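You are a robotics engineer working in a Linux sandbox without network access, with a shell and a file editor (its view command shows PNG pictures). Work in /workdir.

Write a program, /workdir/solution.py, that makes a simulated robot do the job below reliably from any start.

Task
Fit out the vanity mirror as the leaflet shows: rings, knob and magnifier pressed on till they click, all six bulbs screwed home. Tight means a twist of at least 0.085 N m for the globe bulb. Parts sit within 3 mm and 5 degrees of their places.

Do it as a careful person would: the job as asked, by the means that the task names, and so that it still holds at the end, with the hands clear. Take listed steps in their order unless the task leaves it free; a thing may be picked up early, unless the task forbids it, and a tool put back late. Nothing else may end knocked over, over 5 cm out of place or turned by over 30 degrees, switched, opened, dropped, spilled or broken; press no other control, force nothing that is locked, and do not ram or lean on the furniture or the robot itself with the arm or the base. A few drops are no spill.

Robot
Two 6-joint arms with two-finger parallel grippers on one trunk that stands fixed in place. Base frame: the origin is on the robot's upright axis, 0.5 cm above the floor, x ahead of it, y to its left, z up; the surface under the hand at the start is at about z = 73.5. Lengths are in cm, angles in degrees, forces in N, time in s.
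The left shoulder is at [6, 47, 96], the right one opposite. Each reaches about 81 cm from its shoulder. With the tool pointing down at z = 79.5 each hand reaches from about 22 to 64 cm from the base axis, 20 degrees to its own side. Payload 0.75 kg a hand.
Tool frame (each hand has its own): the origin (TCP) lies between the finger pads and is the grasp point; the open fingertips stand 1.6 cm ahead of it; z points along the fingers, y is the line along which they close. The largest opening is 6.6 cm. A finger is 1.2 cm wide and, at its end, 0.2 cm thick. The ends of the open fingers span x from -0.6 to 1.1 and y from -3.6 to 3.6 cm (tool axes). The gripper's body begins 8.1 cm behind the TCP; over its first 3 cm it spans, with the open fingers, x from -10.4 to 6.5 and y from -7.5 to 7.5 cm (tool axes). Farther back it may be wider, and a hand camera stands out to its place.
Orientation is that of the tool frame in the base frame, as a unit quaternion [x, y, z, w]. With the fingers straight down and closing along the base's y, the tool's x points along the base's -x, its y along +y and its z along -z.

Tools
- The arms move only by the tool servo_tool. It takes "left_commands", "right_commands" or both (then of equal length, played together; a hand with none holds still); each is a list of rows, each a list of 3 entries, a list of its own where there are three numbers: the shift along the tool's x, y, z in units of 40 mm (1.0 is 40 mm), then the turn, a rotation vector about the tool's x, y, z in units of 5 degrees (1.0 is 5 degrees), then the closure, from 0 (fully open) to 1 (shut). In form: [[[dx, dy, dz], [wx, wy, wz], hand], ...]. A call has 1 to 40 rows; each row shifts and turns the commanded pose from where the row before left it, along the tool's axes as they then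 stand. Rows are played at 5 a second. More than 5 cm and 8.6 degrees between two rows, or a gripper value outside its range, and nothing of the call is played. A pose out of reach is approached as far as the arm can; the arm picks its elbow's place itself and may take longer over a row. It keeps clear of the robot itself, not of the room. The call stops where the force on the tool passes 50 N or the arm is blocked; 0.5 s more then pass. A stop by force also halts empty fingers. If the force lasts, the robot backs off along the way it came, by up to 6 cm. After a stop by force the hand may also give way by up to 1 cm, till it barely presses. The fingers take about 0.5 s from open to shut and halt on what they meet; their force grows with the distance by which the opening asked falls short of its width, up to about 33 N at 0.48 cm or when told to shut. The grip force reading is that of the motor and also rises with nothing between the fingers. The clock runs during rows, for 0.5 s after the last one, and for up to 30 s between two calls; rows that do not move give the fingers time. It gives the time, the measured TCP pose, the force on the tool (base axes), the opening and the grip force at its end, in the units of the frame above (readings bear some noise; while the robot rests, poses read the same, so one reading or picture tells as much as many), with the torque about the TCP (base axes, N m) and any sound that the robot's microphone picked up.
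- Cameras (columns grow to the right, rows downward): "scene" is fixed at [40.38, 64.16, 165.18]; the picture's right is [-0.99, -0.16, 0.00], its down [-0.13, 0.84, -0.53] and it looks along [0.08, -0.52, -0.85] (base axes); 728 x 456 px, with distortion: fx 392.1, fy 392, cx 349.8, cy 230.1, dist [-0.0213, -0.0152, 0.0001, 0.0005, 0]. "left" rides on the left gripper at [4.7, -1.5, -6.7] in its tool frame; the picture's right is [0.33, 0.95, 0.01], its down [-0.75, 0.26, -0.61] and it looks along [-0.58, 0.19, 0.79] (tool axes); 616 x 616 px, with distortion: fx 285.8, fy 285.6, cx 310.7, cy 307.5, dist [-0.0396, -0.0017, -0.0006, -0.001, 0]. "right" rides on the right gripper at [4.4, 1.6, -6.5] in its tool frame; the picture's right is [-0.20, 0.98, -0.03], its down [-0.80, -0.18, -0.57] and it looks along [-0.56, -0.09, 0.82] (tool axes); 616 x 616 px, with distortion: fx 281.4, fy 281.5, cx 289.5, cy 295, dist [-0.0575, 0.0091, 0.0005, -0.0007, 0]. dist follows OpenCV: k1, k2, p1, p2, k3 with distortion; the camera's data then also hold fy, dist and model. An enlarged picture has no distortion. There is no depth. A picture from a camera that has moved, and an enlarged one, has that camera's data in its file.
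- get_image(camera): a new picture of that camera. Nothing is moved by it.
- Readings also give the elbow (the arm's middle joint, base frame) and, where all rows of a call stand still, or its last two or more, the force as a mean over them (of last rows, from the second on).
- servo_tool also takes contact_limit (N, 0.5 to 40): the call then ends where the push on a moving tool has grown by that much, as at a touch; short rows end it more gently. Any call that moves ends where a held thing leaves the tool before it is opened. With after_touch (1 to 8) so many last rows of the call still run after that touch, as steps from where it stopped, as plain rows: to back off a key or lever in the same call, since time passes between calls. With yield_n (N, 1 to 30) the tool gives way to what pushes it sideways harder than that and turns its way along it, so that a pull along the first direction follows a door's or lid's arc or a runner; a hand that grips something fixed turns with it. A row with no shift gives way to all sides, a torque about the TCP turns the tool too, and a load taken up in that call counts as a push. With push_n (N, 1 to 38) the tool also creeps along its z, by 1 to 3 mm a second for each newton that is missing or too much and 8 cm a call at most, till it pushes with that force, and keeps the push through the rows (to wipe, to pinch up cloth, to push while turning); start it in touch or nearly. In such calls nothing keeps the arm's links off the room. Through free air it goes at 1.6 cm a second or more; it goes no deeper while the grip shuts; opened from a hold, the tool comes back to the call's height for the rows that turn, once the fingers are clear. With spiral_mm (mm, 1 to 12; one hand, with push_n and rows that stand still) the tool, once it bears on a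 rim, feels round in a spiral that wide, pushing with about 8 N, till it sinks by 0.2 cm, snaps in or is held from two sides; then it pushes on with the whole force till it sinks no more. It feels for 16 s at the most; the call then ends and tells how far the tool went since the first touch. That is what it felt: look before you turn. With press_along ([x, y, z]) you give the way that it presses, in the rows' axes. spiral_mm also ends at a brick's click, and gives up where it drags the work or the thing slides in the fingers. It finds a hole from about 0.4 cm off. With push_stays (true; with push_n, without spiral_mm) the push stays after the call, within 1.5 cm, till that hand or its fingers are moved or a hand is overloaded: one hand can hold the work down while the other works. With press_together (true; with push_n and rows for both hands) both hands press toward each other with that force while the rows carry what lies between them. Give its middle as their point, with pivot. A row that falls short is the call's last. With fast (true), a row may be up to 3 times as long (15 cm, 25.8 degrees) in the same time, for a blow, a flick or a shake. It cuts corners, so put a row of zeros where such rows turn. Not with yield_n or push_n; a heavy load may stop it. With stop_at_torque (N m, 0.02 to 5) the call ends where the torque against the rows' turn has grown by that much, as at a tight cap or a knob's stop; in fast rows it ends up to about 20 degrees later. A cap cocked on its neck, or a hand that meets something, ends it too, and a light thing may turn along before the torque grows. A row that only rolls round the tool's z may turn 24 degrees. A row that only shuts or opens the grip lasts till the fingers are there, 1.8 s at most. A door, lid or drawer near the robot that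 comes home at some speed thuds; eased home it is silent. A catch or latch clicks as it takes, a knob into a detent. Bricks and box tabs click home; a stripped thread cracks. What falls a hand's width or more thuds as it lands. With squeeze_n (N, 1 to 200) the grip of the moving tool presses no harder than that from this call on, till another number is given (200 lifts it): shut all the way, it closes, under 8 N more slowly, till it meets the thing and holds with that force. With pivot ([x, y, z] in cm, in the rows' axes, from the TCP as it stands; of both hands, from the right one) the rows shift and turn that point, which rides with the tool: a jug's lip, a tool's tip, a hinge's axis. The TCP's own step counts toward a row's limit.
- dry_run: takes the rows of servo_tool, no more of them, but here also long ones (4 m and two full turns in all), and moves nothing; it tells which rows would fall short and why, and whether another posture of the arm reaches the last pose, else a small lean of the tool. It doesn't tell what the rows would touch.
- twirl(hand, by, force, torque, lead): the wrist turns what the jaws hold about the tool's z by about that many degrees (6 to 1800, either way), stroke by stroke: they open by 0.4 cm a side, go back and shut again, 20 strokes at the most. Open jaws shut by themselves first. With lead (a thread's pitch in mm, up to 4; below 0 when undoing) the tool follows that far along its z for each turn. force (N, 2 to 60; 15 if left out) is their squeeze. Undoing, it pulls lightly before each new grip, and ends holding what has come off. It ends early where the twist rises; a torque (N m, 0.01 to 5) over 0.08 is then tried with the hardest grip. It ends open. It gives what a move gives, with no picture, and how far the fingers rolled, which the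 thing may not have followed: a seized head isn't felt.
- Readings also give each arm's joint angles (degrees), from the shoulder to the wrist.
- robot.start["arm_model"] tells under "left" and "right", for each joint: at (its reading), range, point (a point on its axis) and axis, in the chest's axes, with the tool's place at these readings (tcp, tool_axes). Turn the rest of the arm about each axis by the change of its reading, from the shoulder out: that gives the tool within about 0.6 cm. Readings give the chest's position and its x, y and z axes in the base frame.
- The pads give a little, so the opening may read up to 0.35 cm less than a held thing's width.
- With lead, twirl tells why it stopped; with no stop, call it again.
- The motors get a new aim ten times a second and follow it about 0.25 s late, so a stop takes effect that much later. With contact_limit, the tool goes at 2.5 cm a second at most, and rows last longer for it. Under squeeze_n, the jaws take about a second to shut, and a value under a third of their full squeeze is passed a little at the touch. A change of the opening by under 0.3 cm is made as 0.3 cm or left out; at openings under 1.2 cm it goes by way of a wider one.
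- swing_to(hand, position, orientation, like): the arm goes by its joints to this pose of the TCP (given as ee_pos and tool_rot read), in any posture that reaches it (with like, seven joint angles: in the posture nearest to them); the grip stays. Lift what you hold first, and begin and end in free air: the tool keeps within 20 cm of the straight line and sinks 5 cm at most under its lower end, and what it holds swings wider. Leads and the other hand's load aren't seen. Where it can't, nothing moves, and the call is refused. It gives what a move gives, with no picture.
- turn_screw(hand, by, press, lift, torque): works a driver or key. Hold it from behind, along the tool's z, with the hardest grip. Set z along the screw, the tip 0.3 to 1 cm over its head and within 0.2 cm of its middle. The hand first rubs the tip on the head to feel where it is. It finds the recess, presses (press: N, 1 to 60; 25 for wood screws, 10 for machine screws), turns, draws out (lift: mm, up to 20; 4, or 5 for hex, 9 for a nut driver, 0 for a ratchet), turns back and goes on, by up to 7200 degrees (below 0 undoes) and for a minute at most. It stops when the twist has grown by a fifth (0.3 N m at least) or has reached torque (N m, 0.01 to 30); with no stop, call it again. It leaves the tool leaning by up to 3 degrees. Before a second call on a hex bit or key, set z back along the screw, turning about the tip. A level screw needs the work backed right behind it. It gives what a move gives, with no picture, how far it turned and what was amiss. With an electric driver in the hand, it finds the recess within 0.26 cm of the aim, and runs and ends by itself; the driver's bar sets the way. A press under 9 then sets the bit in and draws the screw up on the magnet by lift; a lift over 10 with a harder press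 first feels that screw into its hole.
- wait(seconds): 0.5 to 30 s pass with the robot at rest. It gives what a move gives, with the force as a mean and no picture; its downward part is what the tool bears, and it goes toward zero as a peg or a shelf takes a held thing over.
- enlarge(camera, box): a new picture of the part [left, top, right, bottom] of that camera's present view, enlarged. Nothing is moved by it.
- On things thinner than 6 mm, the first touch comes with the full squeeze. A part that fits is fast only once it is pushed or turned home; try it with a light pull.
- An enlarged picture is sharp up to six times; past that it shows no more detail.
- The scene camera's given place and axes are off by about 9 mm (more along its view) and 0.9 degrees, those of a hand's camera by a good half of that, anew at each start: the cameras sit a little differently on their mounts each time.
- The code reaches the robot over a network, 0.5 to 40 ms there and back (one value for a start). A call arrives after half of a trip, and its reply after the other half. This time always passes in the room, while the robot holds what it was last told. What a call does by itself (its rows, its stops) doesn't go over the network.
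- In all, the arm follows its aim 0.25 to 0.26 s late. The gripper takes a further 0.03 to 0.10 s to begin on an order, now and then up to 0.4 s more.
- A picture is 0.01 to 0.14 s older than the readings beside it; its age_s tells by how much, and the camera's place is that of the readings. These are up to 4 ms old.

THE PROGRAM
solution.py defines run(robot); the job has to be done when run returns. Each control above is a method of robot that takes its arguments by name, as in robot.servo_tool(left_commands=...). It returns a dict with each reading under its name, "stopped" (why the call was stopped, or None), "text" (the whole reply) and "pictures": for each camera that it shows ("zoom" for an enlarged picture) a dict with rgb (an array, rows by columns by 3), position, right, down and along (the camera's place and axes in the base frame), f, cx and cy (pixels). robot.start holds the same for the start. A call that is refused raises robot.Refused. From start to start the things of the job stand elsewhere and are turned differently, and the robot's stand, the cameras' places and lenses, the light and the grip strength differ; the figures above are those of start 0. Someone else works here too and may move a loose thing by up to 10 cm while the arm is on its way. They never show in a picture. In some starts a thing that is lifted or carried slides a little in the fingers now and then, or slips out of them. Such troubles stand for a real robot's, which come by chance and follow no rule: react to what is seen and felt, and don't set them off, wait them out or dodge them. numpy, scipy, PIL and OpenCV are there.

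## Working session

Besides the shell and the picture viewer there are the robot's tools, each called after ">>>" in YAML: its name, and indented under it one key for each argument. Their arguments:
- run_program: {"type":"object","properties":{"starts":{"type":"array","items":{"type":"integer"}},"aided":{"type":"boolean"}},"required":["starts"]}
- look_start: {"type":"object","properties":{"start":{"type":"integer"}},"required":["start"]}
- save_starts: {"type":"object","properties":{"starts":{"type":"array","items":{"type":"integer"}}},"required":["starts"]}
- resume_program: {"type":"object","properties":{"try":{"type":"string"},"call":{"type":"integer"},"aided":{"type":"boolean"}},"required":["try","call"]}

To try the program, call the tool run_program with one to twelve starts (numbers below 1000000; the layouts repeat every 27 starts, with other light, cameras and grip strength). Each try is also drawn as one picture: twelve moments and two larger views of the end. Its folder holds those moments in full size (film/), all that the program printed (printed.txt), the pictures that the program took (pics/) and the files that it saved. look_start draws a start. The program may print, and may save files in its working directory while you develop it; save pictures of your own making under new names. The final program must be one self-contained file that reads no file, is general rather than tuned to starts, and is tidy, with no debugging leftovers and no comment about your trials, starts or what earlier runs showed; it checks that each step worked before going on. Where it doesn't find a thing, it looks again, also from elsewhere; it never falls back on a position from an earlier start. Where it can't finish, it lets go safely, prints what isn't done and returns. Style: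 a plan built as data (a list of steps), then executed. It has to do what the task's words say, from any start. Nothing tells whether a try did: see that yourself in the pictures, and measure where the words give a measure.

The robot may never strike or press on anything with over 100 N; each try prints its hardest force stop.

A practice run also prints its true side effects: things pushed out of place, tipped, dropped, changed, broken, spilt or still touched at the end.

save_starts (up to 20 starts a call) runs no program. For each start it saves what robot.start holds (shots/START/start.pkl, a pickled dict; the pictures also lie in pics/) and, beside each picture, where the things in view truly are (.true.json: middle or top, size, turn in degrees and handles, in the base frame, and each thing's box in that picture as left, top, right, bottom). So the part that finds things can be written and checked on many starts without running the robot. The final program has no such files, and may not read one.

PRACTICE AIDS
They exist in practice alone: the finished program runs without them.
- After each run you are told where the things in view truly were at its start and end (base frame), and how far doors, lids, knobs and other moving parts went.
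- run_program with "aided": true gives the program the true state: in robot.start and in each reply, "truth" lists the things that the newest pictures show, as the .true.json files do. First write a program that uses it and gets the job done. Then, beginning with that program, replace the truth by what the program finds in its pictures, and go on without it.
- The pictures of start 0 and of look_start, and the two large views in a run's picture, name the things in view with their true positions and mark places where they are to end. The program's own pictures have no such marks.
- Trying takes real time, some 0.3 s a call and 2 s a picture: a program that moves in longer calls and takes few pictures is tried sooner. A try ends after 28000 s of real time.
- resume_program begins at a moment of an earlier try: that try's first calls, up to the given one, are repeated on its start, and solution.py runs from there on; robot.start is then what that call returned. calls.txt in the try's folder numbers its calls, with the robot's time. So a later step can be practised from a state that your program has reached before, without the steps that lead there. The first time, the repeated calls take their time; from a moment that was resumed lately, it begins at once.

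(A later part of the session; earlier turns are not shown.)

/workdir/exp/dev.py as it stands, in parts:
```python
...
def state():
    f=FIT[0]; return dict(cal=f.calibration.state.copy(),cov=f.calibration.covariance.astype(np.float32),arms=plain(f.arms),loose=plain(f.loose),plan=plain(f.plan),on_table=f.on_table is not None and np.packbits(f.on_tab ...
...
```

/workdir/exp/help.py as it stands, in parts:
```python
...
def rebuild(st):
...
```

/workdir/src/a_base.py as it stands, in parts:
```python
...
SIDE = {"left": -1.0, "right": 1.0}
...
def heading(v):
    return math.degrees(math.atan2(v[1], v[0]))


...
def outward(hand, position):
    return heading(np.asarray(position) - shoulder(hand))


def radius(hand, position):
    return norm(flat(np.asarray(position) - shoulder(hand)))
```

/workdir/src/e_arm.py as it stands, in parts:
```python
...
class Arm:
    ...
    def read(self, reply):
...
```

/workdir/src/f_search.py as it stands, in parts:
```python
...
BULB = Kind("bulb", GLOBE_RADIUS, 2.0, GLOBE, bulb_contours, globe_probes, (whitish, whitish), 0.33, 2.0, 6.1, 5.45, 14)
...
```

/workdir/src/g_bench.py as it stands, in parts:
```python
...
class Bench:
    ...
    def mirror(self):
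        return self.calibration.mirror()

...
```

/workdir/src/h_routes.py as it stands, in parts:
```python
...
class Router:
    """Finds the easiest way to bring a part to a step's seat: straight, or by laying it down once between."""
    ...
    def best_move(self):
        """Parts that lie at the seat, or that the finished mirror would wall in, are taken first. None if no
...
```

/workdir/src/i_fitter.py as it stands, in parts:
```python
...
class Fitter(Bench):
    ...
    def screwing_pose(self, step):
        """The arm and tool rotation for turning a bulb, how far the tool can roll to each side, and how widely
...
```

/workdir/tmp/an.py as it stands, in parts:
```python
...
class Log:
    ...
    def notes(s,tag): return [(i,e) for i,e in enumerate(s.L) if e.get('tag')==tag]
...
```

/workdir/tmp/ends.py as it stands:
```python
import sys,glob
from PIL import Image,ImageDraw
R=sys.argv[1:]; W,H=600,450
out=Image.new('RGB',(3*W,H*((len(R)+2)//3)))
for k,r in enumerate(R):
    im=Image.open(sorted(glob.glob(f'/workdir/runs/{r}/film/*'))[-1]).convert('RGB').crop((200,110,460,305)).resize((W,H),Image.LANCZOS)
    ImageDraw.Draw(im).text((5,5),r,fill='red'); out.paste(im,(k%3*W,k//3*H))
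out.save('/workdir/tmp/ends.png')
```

View /workdir/tmp/last.png

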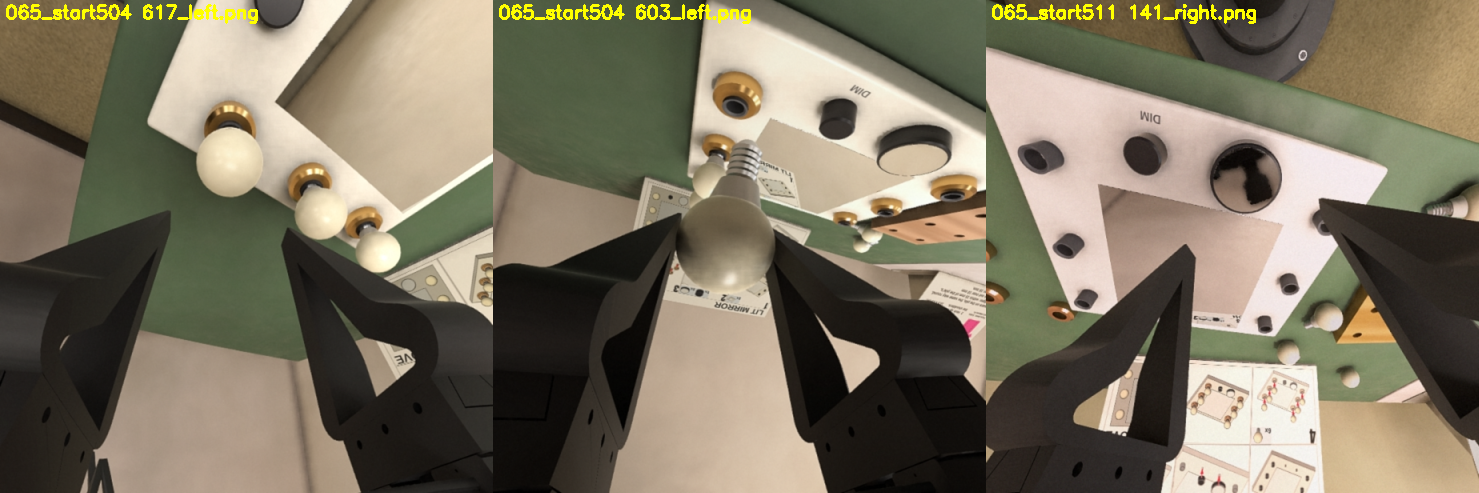

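>>> run_program:
  starts: [515,516,517,535,537,543,544,534,536,541,528,524]

```text
start 515: the program ran to its end; ended at 1835 s after 1078 calls; force stops 0; side effects: none; picture: runs/066_start515/film.png
truly, at the start (base frame, cm): vanity mirror middle [44.5, 5.1, 75.4], turned -96.0 degrees; trim ring middle [33.6, -28.3, 74.0], turned 1.0 degrees; trim ring middle [52.9, -20.6, 74.0], turned 144.0 degrees; trim ring middle [41.6, -22.2, 74.0], turned -48.0 degrees; trim ring middle [31.2, -23.0, 74.0], turned -98.0 degrees; trim ring middle [39.9, -32.8, 74.0], turned 118.0 degrees; trim ring middle [69.0, -24.3, 74.0], turned 109.0 degrees; globe bulb middle [30.9, 30.1, 74.9], turned 146.0 degrees; globe bulb middle [61.4, 49.0, 74.9], turned -34.0 degrees; globe bulb middle [38.4, 47.5, 74.9], turned -25.0 degrees; globe bulb middle [54.2, 23.7, 75.4], turned 11.0 degrees; globe bulb middle [62.6, 35.6, 74.8], turned 134.0 degrees; globe bulb middle [43.8, 25.9, 75.6], turned 167.0 degrees; dimmer knob middle [32.6, -12.9, 74.2], turned 141.0 degrees; magnifying mirror middle [53.6, -36.4, 74.1], turned 36.0 degrees; bulb rack middle [45.6, 33.9, 74.4], turned -95.0 degrees
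truly, at the end (base frame, cm): vanity mirror middle [43.7, 5.4, 75.4], turned -95.0 degrees; trim ring middle [45.3, 16.9, 76.6], turned -90.0 degrees; trim ring middle [51.6, -7.0, 76.6], turned 135.0 degrees; trim ring middle [53.8, 16.1, 76.6], turned 58.0 degrees; trim ring middle [34.7, -5.4, 76.6], turned -158.0 degrees; trim ring middle [43.2, -6.2, 76.6], turned 89.0 degrees; trim ring middle [36.9, 17.7, 76.6], turned -100.0 degrees; globe bulb middle [53.8, 16.1, 79.2], turned 2.0 degrees; globe bulb middle [51.6, -7.0, 79.2], turned 60.0 degrees; globe bulb middle [43.2, -6.2, 79.2], turned 90.0 degrees; globe bulb middle [36.9, 17.7, 79.2], turned -17.0 degrees; globe bulb middle [34.7, -5.4, 79.2], turned 107.0 degrees; globe bulb middle [45.3, 16.9, 79.2], turned 151.0 degrees; dimmer knob middle [33.4, 2.3, 76.8], turned 142.0 degrees; magnifying mirror middle [34.1, 9.8, 76.7], turned -159.0 degrees; bulb rack middle [45.6, 33.9, 74.4], turned -95.0 degrees
Setback: the ring is no longer where it was
The mirror is fitted out.

start 516: the program ran to its end; ended at 1860 s after 1041 calls; force stops 0; side effects: none; picture: runs/066_start516/film.png
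truly, at the start (base frame, cm): vanity mirror middle [48.3, -8.1, 76.1], turned -97.0 degrees; trim ring middle [40.7, -26.0, 74.6], turned 63.0 degrees; trim ring middle [32.6, -28.9, 74.6], turned -176.0 degrees; trim ring middle [56.5, -27.7, 74.6], turned -94.0 degrees; trim ring middle [39.5, -46.1, 74.6], turned -30.0 degrees; trim ring middle [66.0, -24.1, 74.6], turned -138.0 degrees; trim ring middle [63.3, -34.0, 74.6], turned -143.0 degrees; globe bulb middle [68.7, 9.4, 75.6], turned 170.0 degrees; globe bulb middle [75.7, 21.6, 75.6], turned -152.0 degrees; globe bulb middle [45.8, 36.4, 75.6], turned -74.0 degrees; globe bulb middle [34.6, 23.0, 75.6], turned 66.0 degrees; globe bulb middle [40.2, 11.9, 75.6], turned -101.0 degrees; globe bulb middle [63.2, 14.9, 75.6], turned 166.0 degrees; dimmer knob middle [58.9, -36.0, 74.8], turned -62.0 degrees; magnifying mirror middle [56.2, -43.2, 74.7], turned -129.0 degrees; bulb rack middle [52.1, 20.9, 75.0], turned -94.0 degrees
truly, at the end (base frame, cm): vanity mirror middle [47.7, -8.0, 76.1], turned -97.0 degrees; trim ring middle [55.3, -20.5, 77.2], turned 153.0 degrees; trim ring middle [49.6, 3.5, 77.2], turned 75.0 degrees; trim ring middle [38.4, -18.5, 77.2], turned 13.0 degrees; trim ring middle [58.0, 2.5, 77.2], turned 167.0 degrees; trim ring middle [41.1, 4.5, 77.2], turned -162.0 degrees; trim ring middle [46.8, -19.5, 77.2], turned -154.0 degrees; globe bulb middle [55.3, -20.5, 79.8], turned -149.0 degrees; globe bulb middle [38.4, -18.5, 79.8], turned 65.0 degrees; globe bulb middle [58.0, 2.5, 79.8], turned 28.0 degrees; globe bulb middle [46.8, -19.5, 79.8], turned -163.0 degrees; globe bulb middle [49.6, 3.5, 79.8], turned -29.0 degrees; globe bulb middle [41.1, 4.5, 79.8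], turned -15.0 degrees; dimmer knob middle [37.3, -10.7, 77.4], turned 130.0 degrees; magnifying mirror middle [38.2, -3.3, 77.3], turned 17.0 degrees; bulb rack middle [52.0, 20.9, 75.0], turned -94.0 degrees
The mirror is fitted out.

start 517: the program ran to its end; ended at 1841 s after 1065 calls; force stops 0; side effects: none; picture: runs/066_start517/film.png
truly, at the start (base frame, cm): vanity mirror middle [47.1, 2.8, 76.2], turned -87.0 degrees; trim ring middle [46.9, -30.6, 74.7], turned 22.0 degrees; trim ring middle [57.2, -27.4, 74.7], turned 124.0 degrees; trim ring middle [52.7, -38.5, 74.7], turned 117.0 degrees; trim ring middle [65.6, -32.5, 74.7], turned 66.0 degrees; trim ring middle [36.5, -38.5, 74.7], turned 114.0 degrees; trim ring middle [30.8, -14.4, 74.7], turned -14.0 degrees; globe bulb middle [61.0, 22.2, 75.7], turned 89.0 degrees; globe bulb middle [50.9, 22.7, 75.6], turned 85.0 degrees; globe bulb middle [64.8, 31.8, 75.7], turned -30.0 degrees; globe bulb middle [44.5, 40.1, 75.6], turned -162.0 degrees; globe bulb middle [66.4, 10.0, 75.6], turned -8.0 degrees; globe bulb middle [30.3, 29.9, 75.6], turned -170.0 degrees; dimmer knob middle [33.4, -21.8, 75.0], turned 163.0 degrees; magnifying mirror middle [46.9, -20.4, 74.8], turned -26.0 degrees; bulb rack middle [45.7, 30.8, 75.1], turned 93.0 degrees
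truly, at the end (base frame, cm): vanity mirror middle [45.9, 2.2, 76.2], turned -88.0 degrees; trim ring middle [46.8, -9.3, 77.4], turned -57.0 degrees; trim ring middle [38.3, -9.6, 77.4], turned 76.0 degrees; trim ring middle [37.6, 13.6, 77.4], turned 133.0 degrees; trim ring middle [55.3, -9.1, 77.4], turned -42.0 degrees; trim ring middle [46.1, 13.8, 77.4], turned -178.0 degrees; globe bulb middle [46.1, 13.8, 80.0], turned 1.0 degrees; globe bulb middle [55.3, -9.1, 80.0], turned 179.0 degrees; globe bulb middle [38.3, -9.6, 80.0], turned 78.0 degrees; globe bulb middle [37.6, 13.6, 80.0], turned -15.0 degrees; globe bulb middle [46.8, -9.3, 80.0], turned 74.0 degrees; globe bulb middle [54.6, 14.1, 80.0], turned -16.0 degrees; dimmer knob middle [36.1, -2.1, 77.6], turned 56.0 degrees; magnifying mirror middle [35.8, 5.4, 77.5], turned 155.0 degrees; bulb rack middle [45.8, 30.7, 75.1], turned 92.0 degrees
Setback: the magnifier is no longer where it was
The mirror is fitted out.

start 535: the program ran to its end; ended at 1917 s after 1078 calls; force stops 1, the hardest at 55 N; side effects: none; picture: runs/066_start535/film.png
truly, at the start (base frame, cm): vanity mirror middle [43.3, -4.1, 75.7], turned -179.0 degrees; trim ring middle [48.5, -21.4, 74.3], turned 25.0 degrees; trim ring middle [35.5, -44.3, 74.3], turned -169.0 degrees; trim ring middle [66.1, -16.2, 74.3], turned -170.0 degrees; trim ring middle [58.5, -39.7, 74.3], turned 5.0 degrees; trim ring middle [43.6, -31.4, 74.3], turned -151.0 degrees; trim ring middle [32.1, -32.3, 74.3], turned 69.0 degrees; globe bulb middle [63.9, 34.2, 75.1], turned 40.0 degrees; globe bulb middle [64.2, 23.1, 75.1], turned 24.0 degrees; globe bulb middle [50.5, 36.5, 75.1], turned -62.0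 degrees; globe bulb middle [36.8, 35.5, 75.2], turned 130.0 degrees; globe bulb middle [64.1, -5.3, 75.2], turned -162.0 degrees; globe bulb middle [63.2, 10.3, 75.1], turned 73.0 degrees; dimmer knob middle [39.5, -24.8, 74.5], turned 47.0 degrees; magnifying mirror middle [54.9, -29.5, 74.4], turned -165.0 degrees; bulb rack middle [46.0, 24.2, 74.7], turned -89.0 degrees
truly, at the end (base frame, cm): vanity mirror middle [42.5, -4.5, 75.7], turned 177.0 degrees; trim ring middle [30.9, -4.4, 76.9], turned 97.0 degrees; trim ring middle [54.1, -5.7, 76.9], turned 68.0 degrees; trim ring middle [31.4, 4.1, 76.9], turned -85.0 degrees; trim ring middle [53.6, -14.1, 76.9], turned 92.0 degrees; trim ring middle [30.5, -12.9, 76.9], turned 26.0 degrees; trim ring middle [54.5, 2.8, 76.9], turned -35.0 degrees; globe bulb middle [30.9, -4.4, 79.5], turned 89.0 degrees; globe bulb middle [54.5, 2.8, 79.5], turned 17.0 degrees; globe bulb middle [30.5, -12.9, 79.5], turned -18.0 degrees; globe bulb middle [54.1, -5.7, 79.5], turned 43.0 degrees; globe bulb middle [53.6, -14.1, 79.5], turned -168.0 degrees; globe bulb middle [31.4, 4.1, 79.5], turned -16.0 degrees; dimmer knob middle [39.1, 5.7, 77.1], turned -73.0 degrees; magnifying mirror middle [46.6, 5.3, 77.0], turned -150.0 degrees; bulb rack middle [46.0, 24.2, 74.7], turned -89.0 degrees
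Setback: the magnifier is no longer where it was
The mirror is fitted out.

start 537: the program ran to its end; ended at 1811 s after 1045 calls; force stops 0; side effects: none; picture: runs/066_start537/film.png
truly, at the start (base frame, cm): vanity mirror middle [45.7, -4.5, 76.8], turned -96.0 degrees; trim ring middle [62.1, -15.7, 75.3], turned -175.0 degrees; trim ring middle [50.8, -32.0, 75.3], turned -121.0 degrees; trim ring middle [43.2, -34.9, 75.3], turned 148.0 degrees; trim ring middle [36.5, -23.8, 75.3], turned -150.0 degrees; trim ring middle [55.0, -41.0, 75.3], turned 70.0 degrees; trim ring middle [35.4, -41.8, 75.3], turned -162.0 degrees; globe bulb middle [33.4, 22.2, 76.3], turned -53.0 degrees; globe bulb middle [62.6, 17.9, 76.3], turned 129.0 degrees; globe bulb middle [44.7, 36.9, 76.3], turned 103.0 degrees; globe bulb middle [37.1, 35.4, 76.3], turned -45.0 degrees; globe bulb middle [41.0, 13.8, 76.2], turned 103.0 degrees; globe bulb middle [59.9, 34.9, 76.2], turned 116.0 degrees; dimmer knob middle [41.7, -25.5, 75.5], turned -128.0 degrees; magnifying mirror middle [60.9, -24.4, 75.4], turned 109.0 degrees; bulb rack middle [48.0, 22.2, 75.7], turned -96.0 degrees
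truly, at the end (base frame, cm): vanity mirror middle [45.4, -4.6, 76.8], turned -97.0 degrees; trim ring middle [52.9, -17.2, 77.9], turned -100.0 degrees; trim ring middle [47.3, 6.8, 77.9], turned 43.0 degrees; trim ring middle [36.0, -15.1, 77.9], turned 177.0 degrees; trim ring middle [44.4, -16.2, 77.9], turned -167.0 degrees; trim ring middle [38.9, 7.9, 77.9], turned -2.0 degrees; trim ring middle [55.7, 5.8, 77.9], turned 109.0 degrees; globe bulb middle [55.7, 5.8, 80.5], turned -1.0 degrees; globe bulb middle [47.3, 6.8, 80.5], turned -16.0 degrees; globe bulb middle [44.4, -16.2, 80.5], turned 43.0 degrees; globe bulb middle [36.0, -15.1, 80.5], turned 60.0 degrees; globe bulb middle [38.9, 7.9, 80.5], turned -14.0 degrees; globe bulb middle [52.9, -17.2, 80.5], turned -151.0 degrees; dimmer knob middle [34.9, -7.3, 78.1], turned -84.0 degrees; magnifying mirror middle [35.9, 0.1, 78.0], turned 93.0 degrees; bulb rack middle [48.0, 22.2, 75.7], turned -96.0 degrees
Setback: the ring is no longer where it was
The mirror is fitted out.

start 543: the program ran to its end; ended at 1945 s after 1112 calls; force stops 0; side effects: none; picture: runs/066_start543/film.png
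truly, at the start (base frame, cm): vanity mirror middle [48.3, -8.1, 76.1], turned -97.0 degrees; trim ring middle [40.7, -26.0, 74.6], turned 63.0 degrees; trim ring middle [32.6, -28.9, 74.6], turned -176.0 degrees; trim ring middle [56.5, -27.7, 74.6], turned -94.0 degrees; trim ring middle [39.5, -46.1, 74.6], turned -30.0 degrees; trim ring middle [66.0, -24.1, 74.6], turned -138.0 degrees; trim ring middle [63.3, -34.0, 74.6], turned -143.0 degrees; globe bulb middle [68.6, 9.2, 75.5], turned 170.0 degrees; globe bulb middle [75.7, 21.5, 75.6], turned -152.0 degrees; globe bulb middle [45.9, 36.4, 75.6], turned -74.0 degrees; globe bulb middle [34.5, 23.0, 75.6], turned 66.0 degrees; globe bulb middle [40.8, 11.8, 75.5], turned -101.0 degrees; globe bulb middle [63.3, 14.6, 75.6], turned 163.0 degrees; dimmer knob middle [58.9, -36.0, 74.8], turned -62.0 degrees; magnifying mirror middle [56.2, -43.2, 74.7], turned -129.0 degrees; bulb rack middle [52.1, 20.9, 75.0], turned -94.0 degrees
truly, at the end (base frame, cm): vanity mirror middle [47.4, -8.2, 76.1], turned -98.0 degrees; trim ring middle [54.7, -20.9, 77.2], turned 62.0 degrees; trim ring middle [49.5, 3.2, 77.2], turned 74.0 degrees; trim ring middle [37.9, -18.6, 77.2], turned 73.0 degrees; trim ring middle [57.9, 2.1, 77.2], turned 167.0 degrees; trim ring middle [41.1, 4.4, 77.2], turned -124.0 degrees; trim ring middle [46.3, -19.7, 77.2], turned -129.0 degrees; globe bulb middle [54.7, -20.9, 79.8], turned -134.0 degrees; globe bulb middle [41.1, 4.4, 79.8], turned -15.0 degrees; globe bulb middle [37.9, -18.6, 79.8], turned 46.0 degrees; globe bulb middle [46.3, -19.7, 79.8], turned -167.0 degrees; globe bulb middle [57.9, 2.1, 79.8], turned 33.0 degrees; globe bulb middle [49.5, 3.2, 79.8],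 turned -1.0 degrees; dimmer knob middle [37.0, -10.8, 77.4], turned 149.0 degrees; magnifying mirror middle [38.0, -3.3, 77.3], turned 123.0 degrees; bulb rack middle [52.1, 20.9, 75.0], turned -94.0 degrees
Setback: the magnifier is no longer where it was
The mirror is fitted out.

start 544: the program ran to its end; ended at 1812 s after 1046 calls; force stops 0; side effects: none; picture: runs/066_start544/film.png
truly, at the start (base frame, cm): vanity mirror middle [47.1, 2.8, 76.2], turned -87.0 degrees; trim ring middle [46.9, -30.6, 74.7], turned 22.0 degrees; trim ring middle [57.2, -27.4, 74.7], turned 124.0 degrees; trim ring middle [52.7, -38.5, 74.7], turned 117.0 degrees; trim ring middle [65.6, -32.5, 74.7], turned 66.0 degrees; trim ring middle [36.5, -38.5, 74.7], turned 114.0 degrees; trim ring middle [30.8, -14.4, 74.7], turned -14.0 degrees; globe bulb middle [60.5, 22.2, 75.6], turned 89.0 degrees; globe bulb middle [50.9, 22.7, 75.7], turned 85.0 degrees; globe bulb middle [64.9, 32.0, 75.7], turned -30.0 degrees; globe bulb middle [44.5, 40.6, 75.7], turned -160.0 degrees; globe bulb middle [66.4, 10.1, 75.7], turned -8.0 degrees; globe bulb middle [30.4, 29.3, 75.6], turned -170.0 degrees; dimmer knob middle [33.4, -21.8, 75.0], turned 163.0 degrees; magnifying mirror middle [46.9, -20.4, 74.8], turned -26.0 degrees; bulb rack middle [45.7, 30.8, 75.1], turned 93.0 degrees
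truly, at the end (base frame, cm): vanity mirror middle [48.1, 2.6, 76.2], turned -91.0 degrees; trim ring middle [39.9, -8.9, 77.4], turned -68.0 degrees; trim ring middle [48.4, -9.0, 77.4], turned 107.0 degrees; trim ring middle [48.8, 14.2, 77.4], turned -52.0 degrees; trim ring middle [40.3, 14.3, 77.4], turned 134.0 degrees; trim ring middle [56.9, -9.1, 77.4], turned -56.0 degrees; trim ring middle [57.3, 14.1, 77.4], turned -18.0 degrees; globe bulb middle [40.3, 14.3, 80.0], turned -1.0 degrees; globe bulb middle [56.9, -9.1, 80.0], turned -175.0 degrees; globe bulb middle [48.8, 14.2, 80.0], turned -15.0 degrees; globe bulb middle [39.9, -8.9, 80.0], turned 86.0 degrees; globe bulb middle [48.4, -9.0, 80.0], turned 57.0 degrees; globe bulb middle [57.3, 14.1, 80.0], turned -19.0 degrees; dimmer knob middle [38.0, -1.2, 77.6], turned 97.0 degrees; magnifying mirror middle [38.1, 6.3, 77.5], turned 0.0 degrees; bulb rack middle [45.7, 30.8, 75.1], turned 93.0 degrees
Setback: the mirror is not where it was
The mirror is fitted out.

start 534: the program ran to its end; ended at 2308 s after 1416 calls; force stops 0; side effects: none; picture: runs/066_start534/film.png
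truly, at the start (base frame, cm): vanity mirror middle [50.9, -2.1, 75.8], turned -8.0 degrees; trim ring middle [30.8, -22.7, 74.4], turned 22.0 degrees; trim ring middle [45.2, -36.7, 74.4], turned 76.0 degrees; trim ring middle [61.4, -27.3, 74.4], turned 29.0 degrees; trim ring middle [67.7, -35.6, 74.4], turned -56.0 degrees; trim ring middle [34.8, -39.8, 74.4], turned 6.0 degrees; globe bulb middle [62.9, 31.7, 75.3], turned 70.0 degrees; globe bulb middle [35.5, 32.6, 75.4], turned -23.0 degrees; globe bulb middle [64.7, 20.2, 75.4], turned 53.0 degrees; globe bulb middle [59.0, 16.8, 75.3], turned -86.0 degrees; globe bulb middle [56.2, 40.2, 75.4], turned -87.0 degrees; globe bulb middle [32.1, 20.4, 75.4], turned 92.0 degrees; dimmer knob middle [40.1, -27.8, 74.6], turned -58.0 degrees; magnifying mirror middle [55.3, -26.6, 74.5], turned 105.0 degrees; bulb rack middle [49.0, 25.8, 74.8], turned -96.0 degrees
truly, at the end (base frame, cm): vanity mirror middle [50.8, -1.1, 75.8], turned -10.0 degrees; trim ring middle [62.3, -2.7, 77.0], turned -110.0 degrees; trim ring middle [60.8, -11.0, 77.0], turned 28.0 degrees; trim ring middle [63.9, 5.7, 77.0], turned 108.0 degrees; trim ring middle [41.0, 9.8, 77.0], turned -27.0 degrees; trim ring middle [39.5, 1.5, 77.0], turned -72.0 degrees; globe bulb middle [38.0, -6.9, 79.6], turned 72.0 degrees; globe bulb middle [62.3, -2.7, 80.5], turned 58.0 degrees; globe bulb middle [39.5, 1.5, 79.6], turned 87.0 degrees; globe bulb middle [41.0, 9.8, 79.6], turned 96.0 degrees; globe bulb middle [63.9, 5.7, 79.6], turned 40.0 degrees; globe bulb middle [60.8, -11.0, 79.6], turned 162.0 degrees; dimmer knob middle [53.0, -11.6, 77.2], turned 165.0 degrees; magnifying mirror middle [45.6, -10.3, 77.1], turned -153.0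 degrees; bulb rack middle [49.0, 25.8, 74.8], turned -96.0 degrees
Setback: the bulb is out of reach
Setback: the bulb is out of reach
Setback: the bulb is out of reach
Setback: the bulb is out of reach
Setback: the bulb is out of reach
Setback: the bulb is out of reach
Setback: the bulb is out of reach
Not done: bulb.

start 536: the program ran to its end; ended at 2366 s after 1337 calls; force stops 0; side effects: none; picture: runs/066_start536/film.png
truly, at the start (base frame, cm): vanity mirror middle [48.3, 4.7, 75.7], turned -179.0 degrees; trim ring middle [65.6, -25.0, 74.2], turned 138.0 degrees; trim ring middle [50.1, -40.7, 74.2], turned -125.0 degrees; trim ring middle [52.1, -19.8, 74.2], turned 132.0 degrees; trim ring middle [43.5, -22.6, 74.2], turned -7.0 degrees; trim ring middle [71.0, -18.8, 74.2], turned 18.0 degrees; trim ring middle [60.6, -33.0, 74.2], turned 46.0 degrees; globe bulb middle [62.1, 26.0, 75.2], turned 55.0 degrees; globe bulb middle [49.5, 46.5, 75.2], turned 98.0 degrees; globe bulb middle [31.9, 31.6, 75.2], turned -97.0 degrees; globe bulb middle [44.6, 25.8, 77.3], turned 160.0 degrees; globe bulb middle [35.9, 37.9, 75.2], turned 149.0 degrees; globe bulb middle [62.5, 35.3, 75.2], turned 32.0 degrees; dimmer knob middle [46.2, -32.4, 74.4], turned -95.0 degrees; magnifying mirror middle [57.8, -25.4, 74.3], turned -33.0 degrees; bulb rack middle [44.8, 29.2, 74.6], turned -94.0 degrees
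truly, at the end (base frame, cm): vanity mirror middle [47.7, 3.7, 75.7], turned 176.0 degrees; trim ring middle [36.1, 4.0, 76.8], turned 179.0 degrees; trim ring middle [58.7, -6.0, 76.8], turned 50.0 degrees; trim ring middle [59.8, 10.9, 76.8], turned -127.0 degrees; trim ring middle [59.2, 2.4, 76.8], turned 41.0 degrees; trim ring middle [36.7, 12.4, 76.8], turned 28.0 degrees; trim ring middle [35.5, -4.5, 76.8], turned -1.0 degrees; globe bulb middle [35.5, -4.5, 79.5], turned 110.0 degrees; globe bulb middle [58.7, -6.0, 79.5], turned 143.0 degrees; globe bulb middle [36.1, 4.0, 79.5], turned 106.0 degrees; globe bulb middle [59.2, 2.4, 79.5], turned -81.0 degrees; globe bulb middle [36.7, 12.4, 79.5], turned -1.0 degrees; globe bulb middle [59.8, 10.9, 79.5], turned 15.0 degrees; dimmer knob middle [44.4, 13.9, 77.1], turned -93.0 degrees; magnifying mirror middle [51.9, 13.4, 76.9], turned -147.0 degrees; bulb rack middle [44.8, 29.2, 74.6], turned -94.0 degrees
Setback: the magnifier is no longer where it was
The mirror is fitted out.

start 541: the program ran to its end; ended at 1949 s after 1078 calls; force stops 0; side effects: none; picture: runs/066_start541/film.png
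truly, at the start (base frame, cm): 
truly, at the end (base frame, cm): vanity mirror middle [52.4, 2.6, 76.7], turned 87.0 degrees; trim ring middle [61.1, 13.6, 77.9], turned 81.0 degrees; trim ring middle [44.1, 14.7, 77.9], turned -139.0 degrees; trim ring middle [51.2, -9.0, 77.9], turned -44.0 degrees; trim ring middle [52.6, 14.2, 77.9], turned 121.0 degrees; trim ring middle [59.7, -9.5, 77.9], turned -164.0 degrees; trim ring middle [42.7, -8.5, 77.9], turned -133.0 degrees; globe bulb middle [51.2, -9.0, 80.5], turned 12.0 degrees; globe bulb middle [44.1, 14.7, 80.5], turned -16.0 degrees; globe bulb middle [52.6, 14.2, 80.5], turned -16.0 degrees; globe bulb middle [42.7, -8.5, 80.5], turned 91.0 degrees; globe bulb middle [61.1, 13.6, 80.5], turned 0.0 degrees; globe bulb middle [59.7, -9.5, 80.5], turned 162.0 degrees; dimmer knob middle [62.6, 5.9, 78.1], turned 55.0 degrees; magnifying mirror middle [62.2, -1.5, 78.0], turned 33.0 degrees; bulb rack middle [46.6, 31.2, 75.7], turned 89.0 degrees
The mirror is fitted out.

start 528: the program ran to its end; ended at 2259 s after 1237 calls; force stops 0; side effects: none; picture: runs/066_start528/film.png
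truly, at the start (base frame, cm): vanity mirror middle [47.4, -6.7, 75.4], turned 176.0 degrees; trim ring middle [39.9, -32.4, 74.0], turned -167.0 degrees; trim ring middle [45.8, -28.8, 74.0], turned -120.0 degrees; trim ring middle [62.5, -29.6, 74.0], turned -7.0 degrees; trim ring middle [38.1, -38.0, 74.0], turned -120.0 degrees; trim ring middle [54.0, -27.6, 74.0], turned -108.0 degrees; trim ring middle [54.7, -35.3, 74.0], turned 46.0 degrees; globe bulb middle [38.8, 12.5, 74.9], turned -104.0 degrees; globe bulb middle [51.1, 14.0, 74.8], turned -133.0 degrees; globe bulb middle [30.2, 21.1, 74.9], turned -132.0 degrees; globe bulb middle [39.3, 20.3, 75.4], turned 64.0 degrees; globe bulb middle [43.9, 41.6, 74.8], turned -137.0 degrees; globe bulb middle [66.7, 34.8, 74.9], turned 130.0 degrees; dimmer knob middle [30.2, -29.4, 74.2], turned 162.0 degrees; magnifying mirror middle [46.1, -38.8, 74.1], turned -13.0 degrees; bulb rack middle [47.3, 27.5, 74.4], turned -93.0 degrees
truly, at the end (base frame, cm): vanity mirror middle [44.8, -7.9, 75.4], turned 168.0 degrees; trim ring middle [33.3, -6.1, 76.6], turned 93.0 degrees; trim ring middle [56.0, -10.7, 76.6], turned 16.0 degrees; trim ring middle [35.0, 2.3, 76.6], turned -140.0 degrees; trim ring middle [57.7, -2.4, 76.6], turned 140.0 degrees; trim ring middle [54.3, -19.1, 76.6], turned 84.0 degrees; globe bulb middle [57.7, -2.4, 79.2], turned 43.0 degrees; globe bulb middle [56.0, -10.7, 79.2], turned 170.0 degrees; globe bulb middle [35.0, 2.3, 79.2], turned -19.0 degrees; globe bulb middle [54.3, -19.1, 79.2], turned 172.0 degrees; globe bulb middle [33.3, -6.1, 79.2], turned 87.0 degrees; dimmer knob middle [42.9, 2.7, 76.8], turned 34.0 degrees; magnifying mirror middle [50.2, 1.2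, 76.7], turned 173.0 degrees; bulb rack middle [47.3, 27.5, 74.4], turned -94.0 degrees
The mirror is fitted out.

start 524: the program ran to its end; ended at 1827 s after 1092 calls; force stops 0; side effects: none; picture: runs/066_start524/film.png
truly, at the start (base frame, cm): 
truly, at the end (base frame, cm): 
Setback: the magnifier is no longer where it was
Setback: the left arm was stopped: stopped in row 5 (left hand): the held thing left the tool; the commanded pose is now the measured one
The mirror is fitted out.
```

```bash
cd /workdir; sed -n 1,60p tmp/an.py; ls runs/*/log.pkl | awk -F'start|/log' '{if ($2%27==21) print $0}'; python tmp/ends.py 066_start524 066_start528 066_start517 066_start534
```

```text
exec(open('/workdir/tmp/off.py').read())
exec(open('/workdir/exp/help.py').read())
class Log:
    def __init__(s,run):
        d=run if '/' in run else (glob.glob(f'/workdir/runs/{run}')+sorted(glob.glob(f'/workdir/runs/{run}*')))[0]; s.dir=d
        s.L=pickle.load(open(d+'/log.pkl','rb')); s.calls={e['n']:e for e in s.L if e['call'] not in('note','start')}
    def notes(s,tag): return [(i,e) for i,e in enumerate(s.L) if e.get('tag')==tag]
    def bench(s,st): return rebuild(st)
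    def view(s,B,n):
        e=s.calls[n]; hand=e['kw']['camera']; a=[x for x in B.arms if x.hand==hand][0]; pic=list(unpack(e['r'])['pictures'].values())[0]
        r=next(s.calls[k]['r'] for k in range(n,0,-1) if hand+'_ee_pos' in s.calls[k]['r']); a.clicked=False; a.read(r)
        a.q=refined(hand,a.q,camera_pose(pic)@a.given_mount.inverse(),.02); v=HandView(pic,a); v.place(); v.truth=e['r'].get('truth'); return v
    def lastpic(s,n): return next(k for k in range(n,0,-1) if s.calls[k]['call'] in('get_image','enlarge'))
    def nextpic(s,n): return next(k for k in range(n+1,10**4) if s.calls[k]['call'] in('get_image','enlarge'))
    def show(s,lo=0,hi=1e9,fits=False):
        depth=0; last=(0,0,0,0); m0=0
        for e in s.L:
            if e['call']=='start' or not lo<=e['n']<=hi: continue
            if e['call']!='note':
                r=e['r']
                if r.get('stopped') or r.get('heard'): print('     ',e['n'],r.get('stopped'),r.get('heard'))
                continue
            t=e['tag']; a=e.get('args'); R=e.get('result')
            if t[0]=='!': print(e['n'],t,e['error'][:50]) if t[1:] not in('carry_out','pick','put_on') else 0
            elif t=='>carry_out': print(e['n'],'==',a[1][1],a[1][2][:2],'t',round(e['t']))
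            elif t in('<best_move','<way_out') and R: print(e['n'],'move',f'{R[1]:.1f}',R[2],R[3][2][2],'lean',round(float(lean_of(P_(R[3][2])@P_(R[4])))),'relay' if R[5] else '',R[5][2] if R[5] else '')
            elif t=='<fit_pose': last=R; fits and print('      fit',f'{R[2]:.2f}',R[3])
            elif t=='<locate': print(e['n'],' locate',f'{last[2]:.2f}',P_(a[2][2]).step_to(P_(R)))
            elif t=='>measure_load': before=part_(a[1][4])
            elif t=='<measure_load': print(e['n'],' load',f'{last[2]:.2f}',last[3],before.pose.step_to(part_(a[1][4]).pose),f'w{a[1][6]:.2f}')
            elif t=='>follow_mirror': m0=e['state']['cal'][44:]; k0=0
            elif t=='<follow_mirror' and lo<e['n']: print(e['n'],' mirror',R,f'{last[2]:.2f}',last[3],e['state']['cal'][44:]-m0)
            elif t in('<bulb_height','<tighten'): print(e['n'],' ',t[1:],round(R,3),f'{last[2]:.2f}')
            elif t=='<screwing_pose': print(e['n'],' screw',R[0][1],'lean',round(math.degrees(math.acos(-R[1][2,2]))),R[2])
            elif t in('>press','>put_on','>lay_down','>recover'): print(e['n'],' ',t[1:])
if __name__=='__main__' and len(sys.argv)>1 and 'NOSHOW' not in globals():
    G=Log(sys.argv[1]); G.show(*map(int,sys.argv[2:4]))
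runs/018_start48/log.pkl
runs/022_start21/log.pkl
runs/035_start291/log.pkl
runs/038_start345/log.pkl
runs/039_start345/log.pkl
runs/040_start345/log.pkl
runs/041_start345/log.pkl
runs/042_start345/log.pkl
runs/043_start345/log.pkl
runs/044_start345/log.pkl
runs/045_start345/log.pkl
runs/047_start372/log.pkl
runs/048_start372/log.pkl
runs/057_start399/log.pkl
runs/058_start426/log.pkl
```

View /workdir/tmp/ends.png

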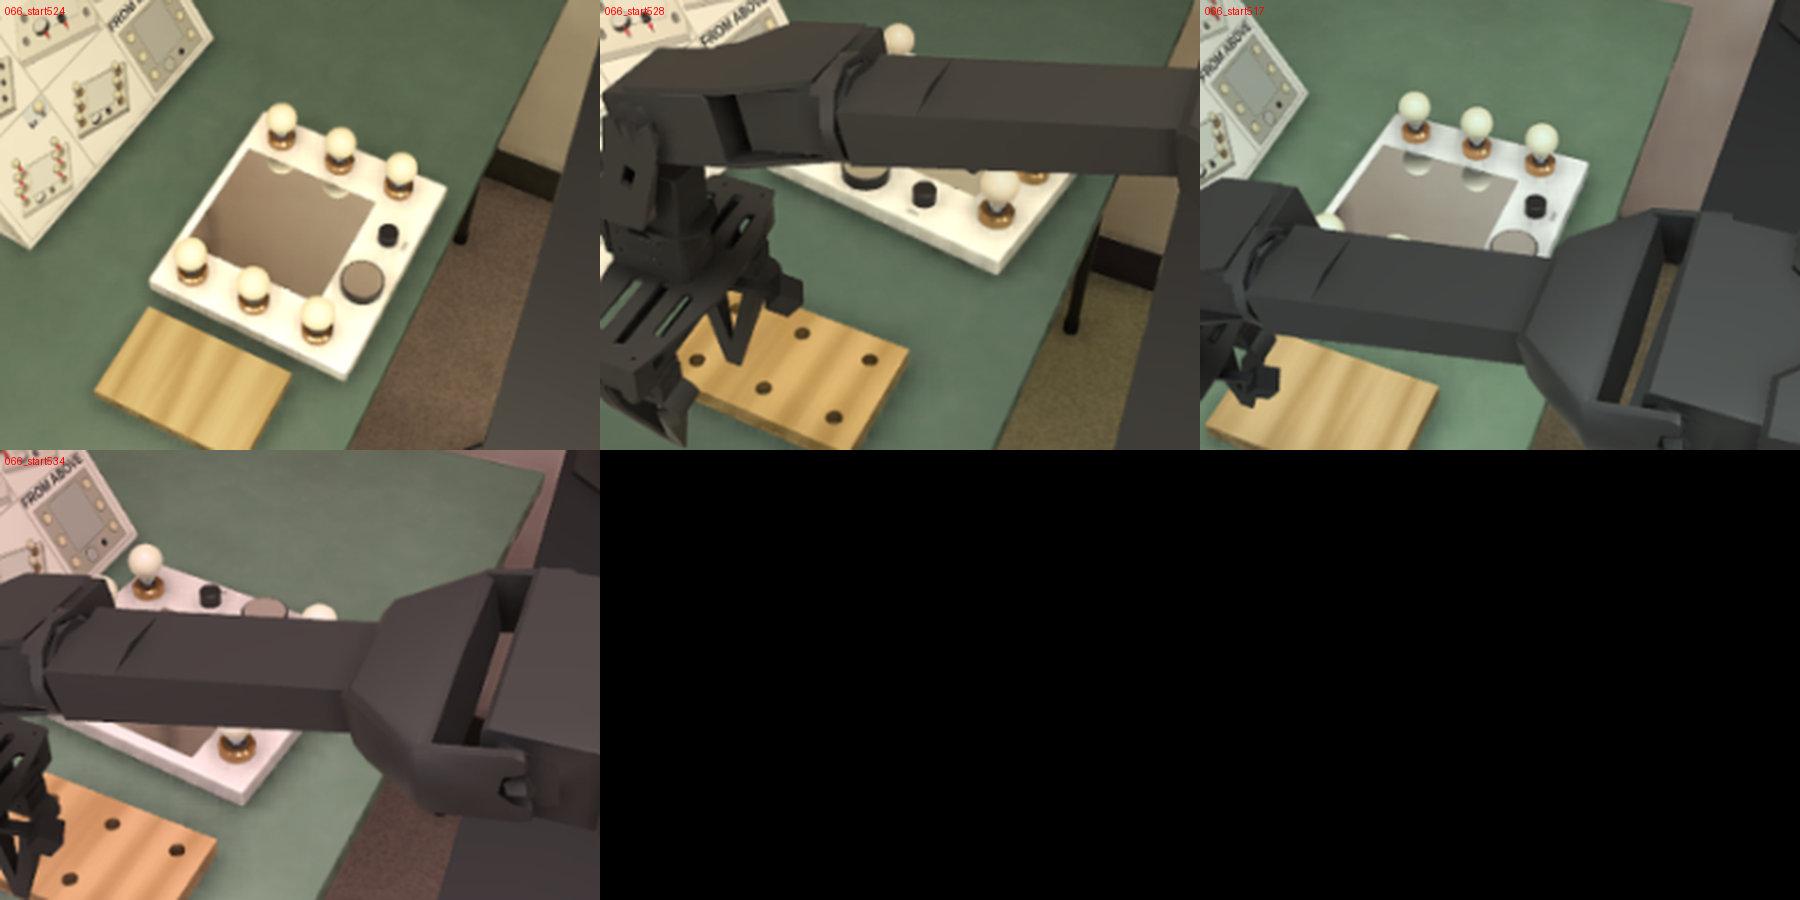

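```bash
cd /workdir && cat > tmp/sp.py <<'E'
NOSHOW=1
exec(open('/workdir/tmp/an.py').read())
for run in sys.argv[1:]:
    G=Log(run)
    for i,e in G.notes('>screw')[:4]:
        B=rebuild(e['state']); st=[s for s in B.plan if s.kind is BULB and not s.done][0]
        out=[]
        for d in ((0,0),(1,1),(2,2)):
            B=rebuild(e['state']); st=[s for s in B.plan if s.kind is BULB and not s.done][0]
            B.calibration.state[44:46]+=d
            try: a,R,span,op=B.screwing_pose(st); out.append((a.hand,round(radius(a.hand,B.mirror(st.seat)),1),round(math.degrees(math.acos(-R[2,2]))),[int(s) for s in span],op))
            except Trouble as t: out.append(('NONE',[round(radius(h,B.mirror(st.seat)),1) for h in SIDE]))
        print(run,e['n'],st.seat[:2],out)
E
python tmp/sp.py 058_start426 057_start399 048_start372 035_start291; sed -n 1,200p exp/help.py | grep -n "def " 
```

```text
058_start426 410 [11.6 -8. ] [('right', 65.6, 20, [-48, 48], 6.2), ('right', 67.0, 25, [-36, 36], 6.2), ('right', 68.4, 30, [-30, 30], 6.2)]
058_start426 563 [11.6  0.5] [('right', 71.2, 45, [-18, 18], 5.7), ('NONE', [75.0, 72.6]), ('NONE', [75.1, 74.0])]
058_start426 826 [11.6  9. ] [('left', 70.7, 40, [-24, 24], 6.2), ('left', 70.9, 40, [-24, 24], 6.2), ('left', 71.2, 40, [-24, 24], 6.2)]
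058_start426 1026 [-11.6  -8. ] [('left', 62.8, 15, [-168, 168], 6.2), ('left', 62.4, 15, [-168, 168], 6.2), ('left', 62.1, 15, [-168, 168], 6.2)]
057_start399 413 [11.6 -8. ] [('right', 65.6, 20, [-48, 48], 6.2), ('right', 67.0, 25, [-36, 36], 6.2), ('right', 68.4, 30, [-30, 30], 6.2)]
057_start399 533 [11.6  0.5] [('right', 71.0, 45, [-18, 18], 5.7), ('NONE', [75.8, 72.4]), ('NONE', [76.0, 73.8])]
057_start399 881 [11.6  9. ] [('left', 73.6, 45, [-18, 18], 6.2), ('left', 73.8, 50, [-18, 18], 6.2), ('left', 74.0, 50, [-18, 18], 6.2)]
057_start399 1162 [-11.6  -8. ] [('left', 63.4, 15, [-168, 168], 6.2), ('left', 63.0, 15, [-168, 168], 6.2), ('left', 62.7, 15, [-168, 168], 6.2)]
048_start372 444 [11.6 -8. ] [('right', 65.3, 20, [-48, 48], 6.2), ('right', 66.7, 25, [-36, 36], 6.2), ('right', 68.1, 30, [-30, 30], 6.2)]
048_start372 556 [11.6  0.5] [('right', 71.2, 45, [-18, 18], 5.7), ('NONE', [75.6, 72.6]), ('NONE', [75.7, 74.0])]
048_start372 874 [11.6  9. ] [('left', 73.0, 45, [-18, 18], 6.2), ('left', 73.2, 45, [-18, 18], 6.2), ('left', 73.4, 45, [-18, 18], 6.2)]
048_start372 1166 [-11.6  -8. ] [('left', 63.7, 15, [-168, 168], 6.2), ('left', 63.3, 15, [-168, 168], 6.2), ('left', 63.0, 15, [-168, 168], 6.2)]
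035_start291 421 [11.6 -8. ] [('right', 65.3, 20, [-48, 48], 6.2), ('right', 66.7, 25, [-36, 36], 6.2), ('right', 68.1, 30, [-30, 30], 6.2)]
035_start291 597 [11.6  0.5] [('right', 71.3, 45, [-18, 18], 6.2), ('NONE', [75.2, 72.7]), ('NONE', [75.3, 74.1])]
035_start291 739 [11.6  9. ] [('left', 71.9, 40, [-24, 24], 6.2), ('left', 72.1, 40, [-24, 24], 6.2), ('left', 72.3, 40, [-24, 24], 6.2)]
035_start291 843 [-11.6  -8. ] [('left', 63.5, 15, [-168, 168], 6.2), ('left', 63.2, 15, [-168, 168], 6.2), ('left', 62.9, 15, [-168, 168], 6.2)]
1:def P_(t): return t and Pose(t[1],t[2])
3:def part_(t): return t and Part(KINDS[t[1]],P_(t[2]))
4:def seat_(s): return next(x for x in SOCKETS+[THIN_PEG,THICK_PEG] if np.allclose(x,s))
5:def rebuild(st):
15:def revive(robot,run,n):
19:def revive_at(robot,run,n):
```

```bash
cd /workdir && cat > tmp/sp2.py <<'E'
NOSHOW=1
exec(open('/workdir/tmp/an.py').read())
import time
G=Log('058_start426'); e=G.notes('>screw')[1][1]
for neigh in ('near','far','none'):
    out=[]
    for d in (0,0.5,1,1.5,2,2.5,3,3.5):
        B=rebuild(e['state']); bs=[s for s in B.plan if s.kind is BULB]; st=bs[1]
        bs[0].placed=bs[0].done=neigh=='near'; bs[2].placed=bs[2].done=neigh=='far'
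        B.calibration.state[44:46]+=d
        try: a,R,span,op=B.screwing_pose(st); o=(a.hand,round(radius(a.hand,B.mirror(st.seat)),1),round(math.degrees(math.acos(-R[2,2]))),round(heading(R[:,2])-outward(a.hand,B.mirror(st.seat))),[int(s) for s in span],op)
        except Trouble as t: o=('NONE',[round(radius(h,B.mirror(st.seat)),1) for h in SIDE])
        st.placed=False
        try: m=Router(B,st).best_move(); c=round(m.cost,1)
        except Trouble as t: c=str(t)
        print(neigh,d,o,c)
E
python tmp/sp2.py; sed -n 1,30p exp/help.py
```

```text
near 0 ('right', 71.2, 45, -30, [-18, 18], 5.7) 11.3
near 0.5 ('right', 71.9, 50, -30, [-18, 18], 5.18) 11.6
near 1 ('NONE', [75.0, 72.6]) 11.6
near 1.5 ('NONE', [75.1, 73.3]) 11.7
near 2 ('NONE', [75.1, 74.0]) 11.7
near 2.5 ('NONE', [75.2, 74.7]) 11.7
near 3 ('NONE', [75.3, 75.4]) 13.9
near 3.5 ('NONE', [75.4, 76.1]) 27.2
far 0 ('right', 71.2, 40, 0, [-24, 24], 6.2) 11.0
far 0.5 ('right', 71.9, 40, 0, [-24, 24], 6.2) 10.9
far 1 ('right', 72.6, 45, 15, [-18, 18], 6.2) 10.9
far 1.5 ('right', 73.3, 45, 0, [-18, 18], 6.2) 11.1
far 2 ('right', 74.0, 50, 0, [-18, 18], 6.2) 11.1
far 2.5 ('right', 74.7, 50, 0, [-18, 18], 6.2) 12.4
far 3 ('NONE', [75.3, 75.4]) 14.7
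far 3.5 ('NONE', [75.4, 76.1]) 27.2
none 0 ('right', 71.2, 40, 0, [-24, 24], 6.2) 11.0
none 0.5 ('right', 71.9, 40, 0, [-24, 24], 6.2) 10.9
none 1 ('right', 72.6, 45, 15, [-18, 18], 6.2) 10.9
none 1.5 ('right', 73.3, 45, 0, [-18, 18], 6.2) 11.1
none 2 ('right', 74.0, 50, 0, [-18, 18], 6.2) 11.1
none 2.5 ('right', 74.7, 50, 0, [-18, 18], 6.2) 11.7
none 3 ('NONE', [75.3, 75.4]) 13.9
none 3.5 ('NONE', [75.4, 76.1]) 27.2
def P_(t): return t and Pose(t[1],t[2])
KINDS={k.name:k for k,_ in PARTS}
def part_(t): return t and Part(KINDS[t[1]],P_(t[2]))
def seat_(s): return next(x for x in SOCKETS+[THIN_PEG,THICK_PEG] if np.allclose(x,s))
def rebuild(st):
    B=Fitter.__new__(Fitter); B.calibration=Calibration(); B.calibration.state=st['cal'].copy(); B.calibration.covariance=st['cov'].astype(float); B.arms=[]
    for t in st['arms']:
        a=Arm.__new__(Arm); a.calibration=B.calibration; a.hand,a.q,a.command,a.load,a.mount,a.opening,a.force,a.leads=t[1],t[2],t[3],part_(t[4]),P_(t[5]),t[6],t[7],t[8]; a.given_mount=P_(t[10])
        a.way,a.closure=t[11:13] if len(t)>11 else (-np.ones(6),0.); a.clicked=False; a.stopped=None; a.stops_in_a_row=0; a.shunned=[]; B.missed=[]; B.setbacks=0
        a.palette=Palette.__new__(Palette); a.palette.table,a.palette.white=t[9] or (None,None); a.palette.grey=a.palette.white; B.arms.append(a)
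    B.loose=[part_(t) for t in st['loose'] or []]; B.plan=[Step(KINDS[t[1]],seat_(t[2]),t[3],t[4]) for t in st['plan'] or []]; B.rack=P_(st['rack']); B.leaflet=P_(st['leaflet'])
    if st.get('on_table') is None: B.on_table=np.zeros(CHART_SIZE,np.uint8); paint(B.on_table,np.transpose(combinations((30,80),(-52,52))),1)
    elif st['on_table'] is not False: B.on_table=np.unpackbits(st['on_table'])[:CHART_SIZE[0]*CHART_SIZE[1]].reshape(CHART_SIZE)
    return B
def revive(robot,run,n):
    L=pickle.load(open(f'/workdir/runs/{run}/log.pkl','rb')); B=rebuild([e for e in L if e.get('state') and e['n']==n][-1]['state']); FIT[0]=B
    for a in B.arms: a.robot=robot
    robot.n=n; return B
def revive_at(robot,run,n):
    """state at any call n: last full state, last follow, then rolls and grips"""
    L=pickle.load(open(f'/workdir/runs/{run}/log.pkl','rb')); B=rebuild([e for e in L if e.get('state') and e['n']<=n][-1]['state']); FIT[0]=B
    for a in B.arms:
        a.robot=robot; k=[e for e in L if e.get('tag')=='<follow' and e['n']<=n and e['args'][0][1]==a.hand][-1]; t=k['args'][0]
        a.command,a.leads,a.way,a.closure,a.load=t[3],t[8],t[11],t[12],part_(t[4])
        for e in L:
            rows=e.get('kw',{}).get(a.hand+'_commands')
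            if rows and k['n']<e['n']<=n: a.command=a.command+TWIST*SIDE[a.hand]*5*sum(r[1][2] for r in rows); a.closure=rows[-1][2]
        a.read(robot.start) if a.hand+'_ee_pos' in robot.start else None; a.clicked=False
    robot.n=n; return B
```

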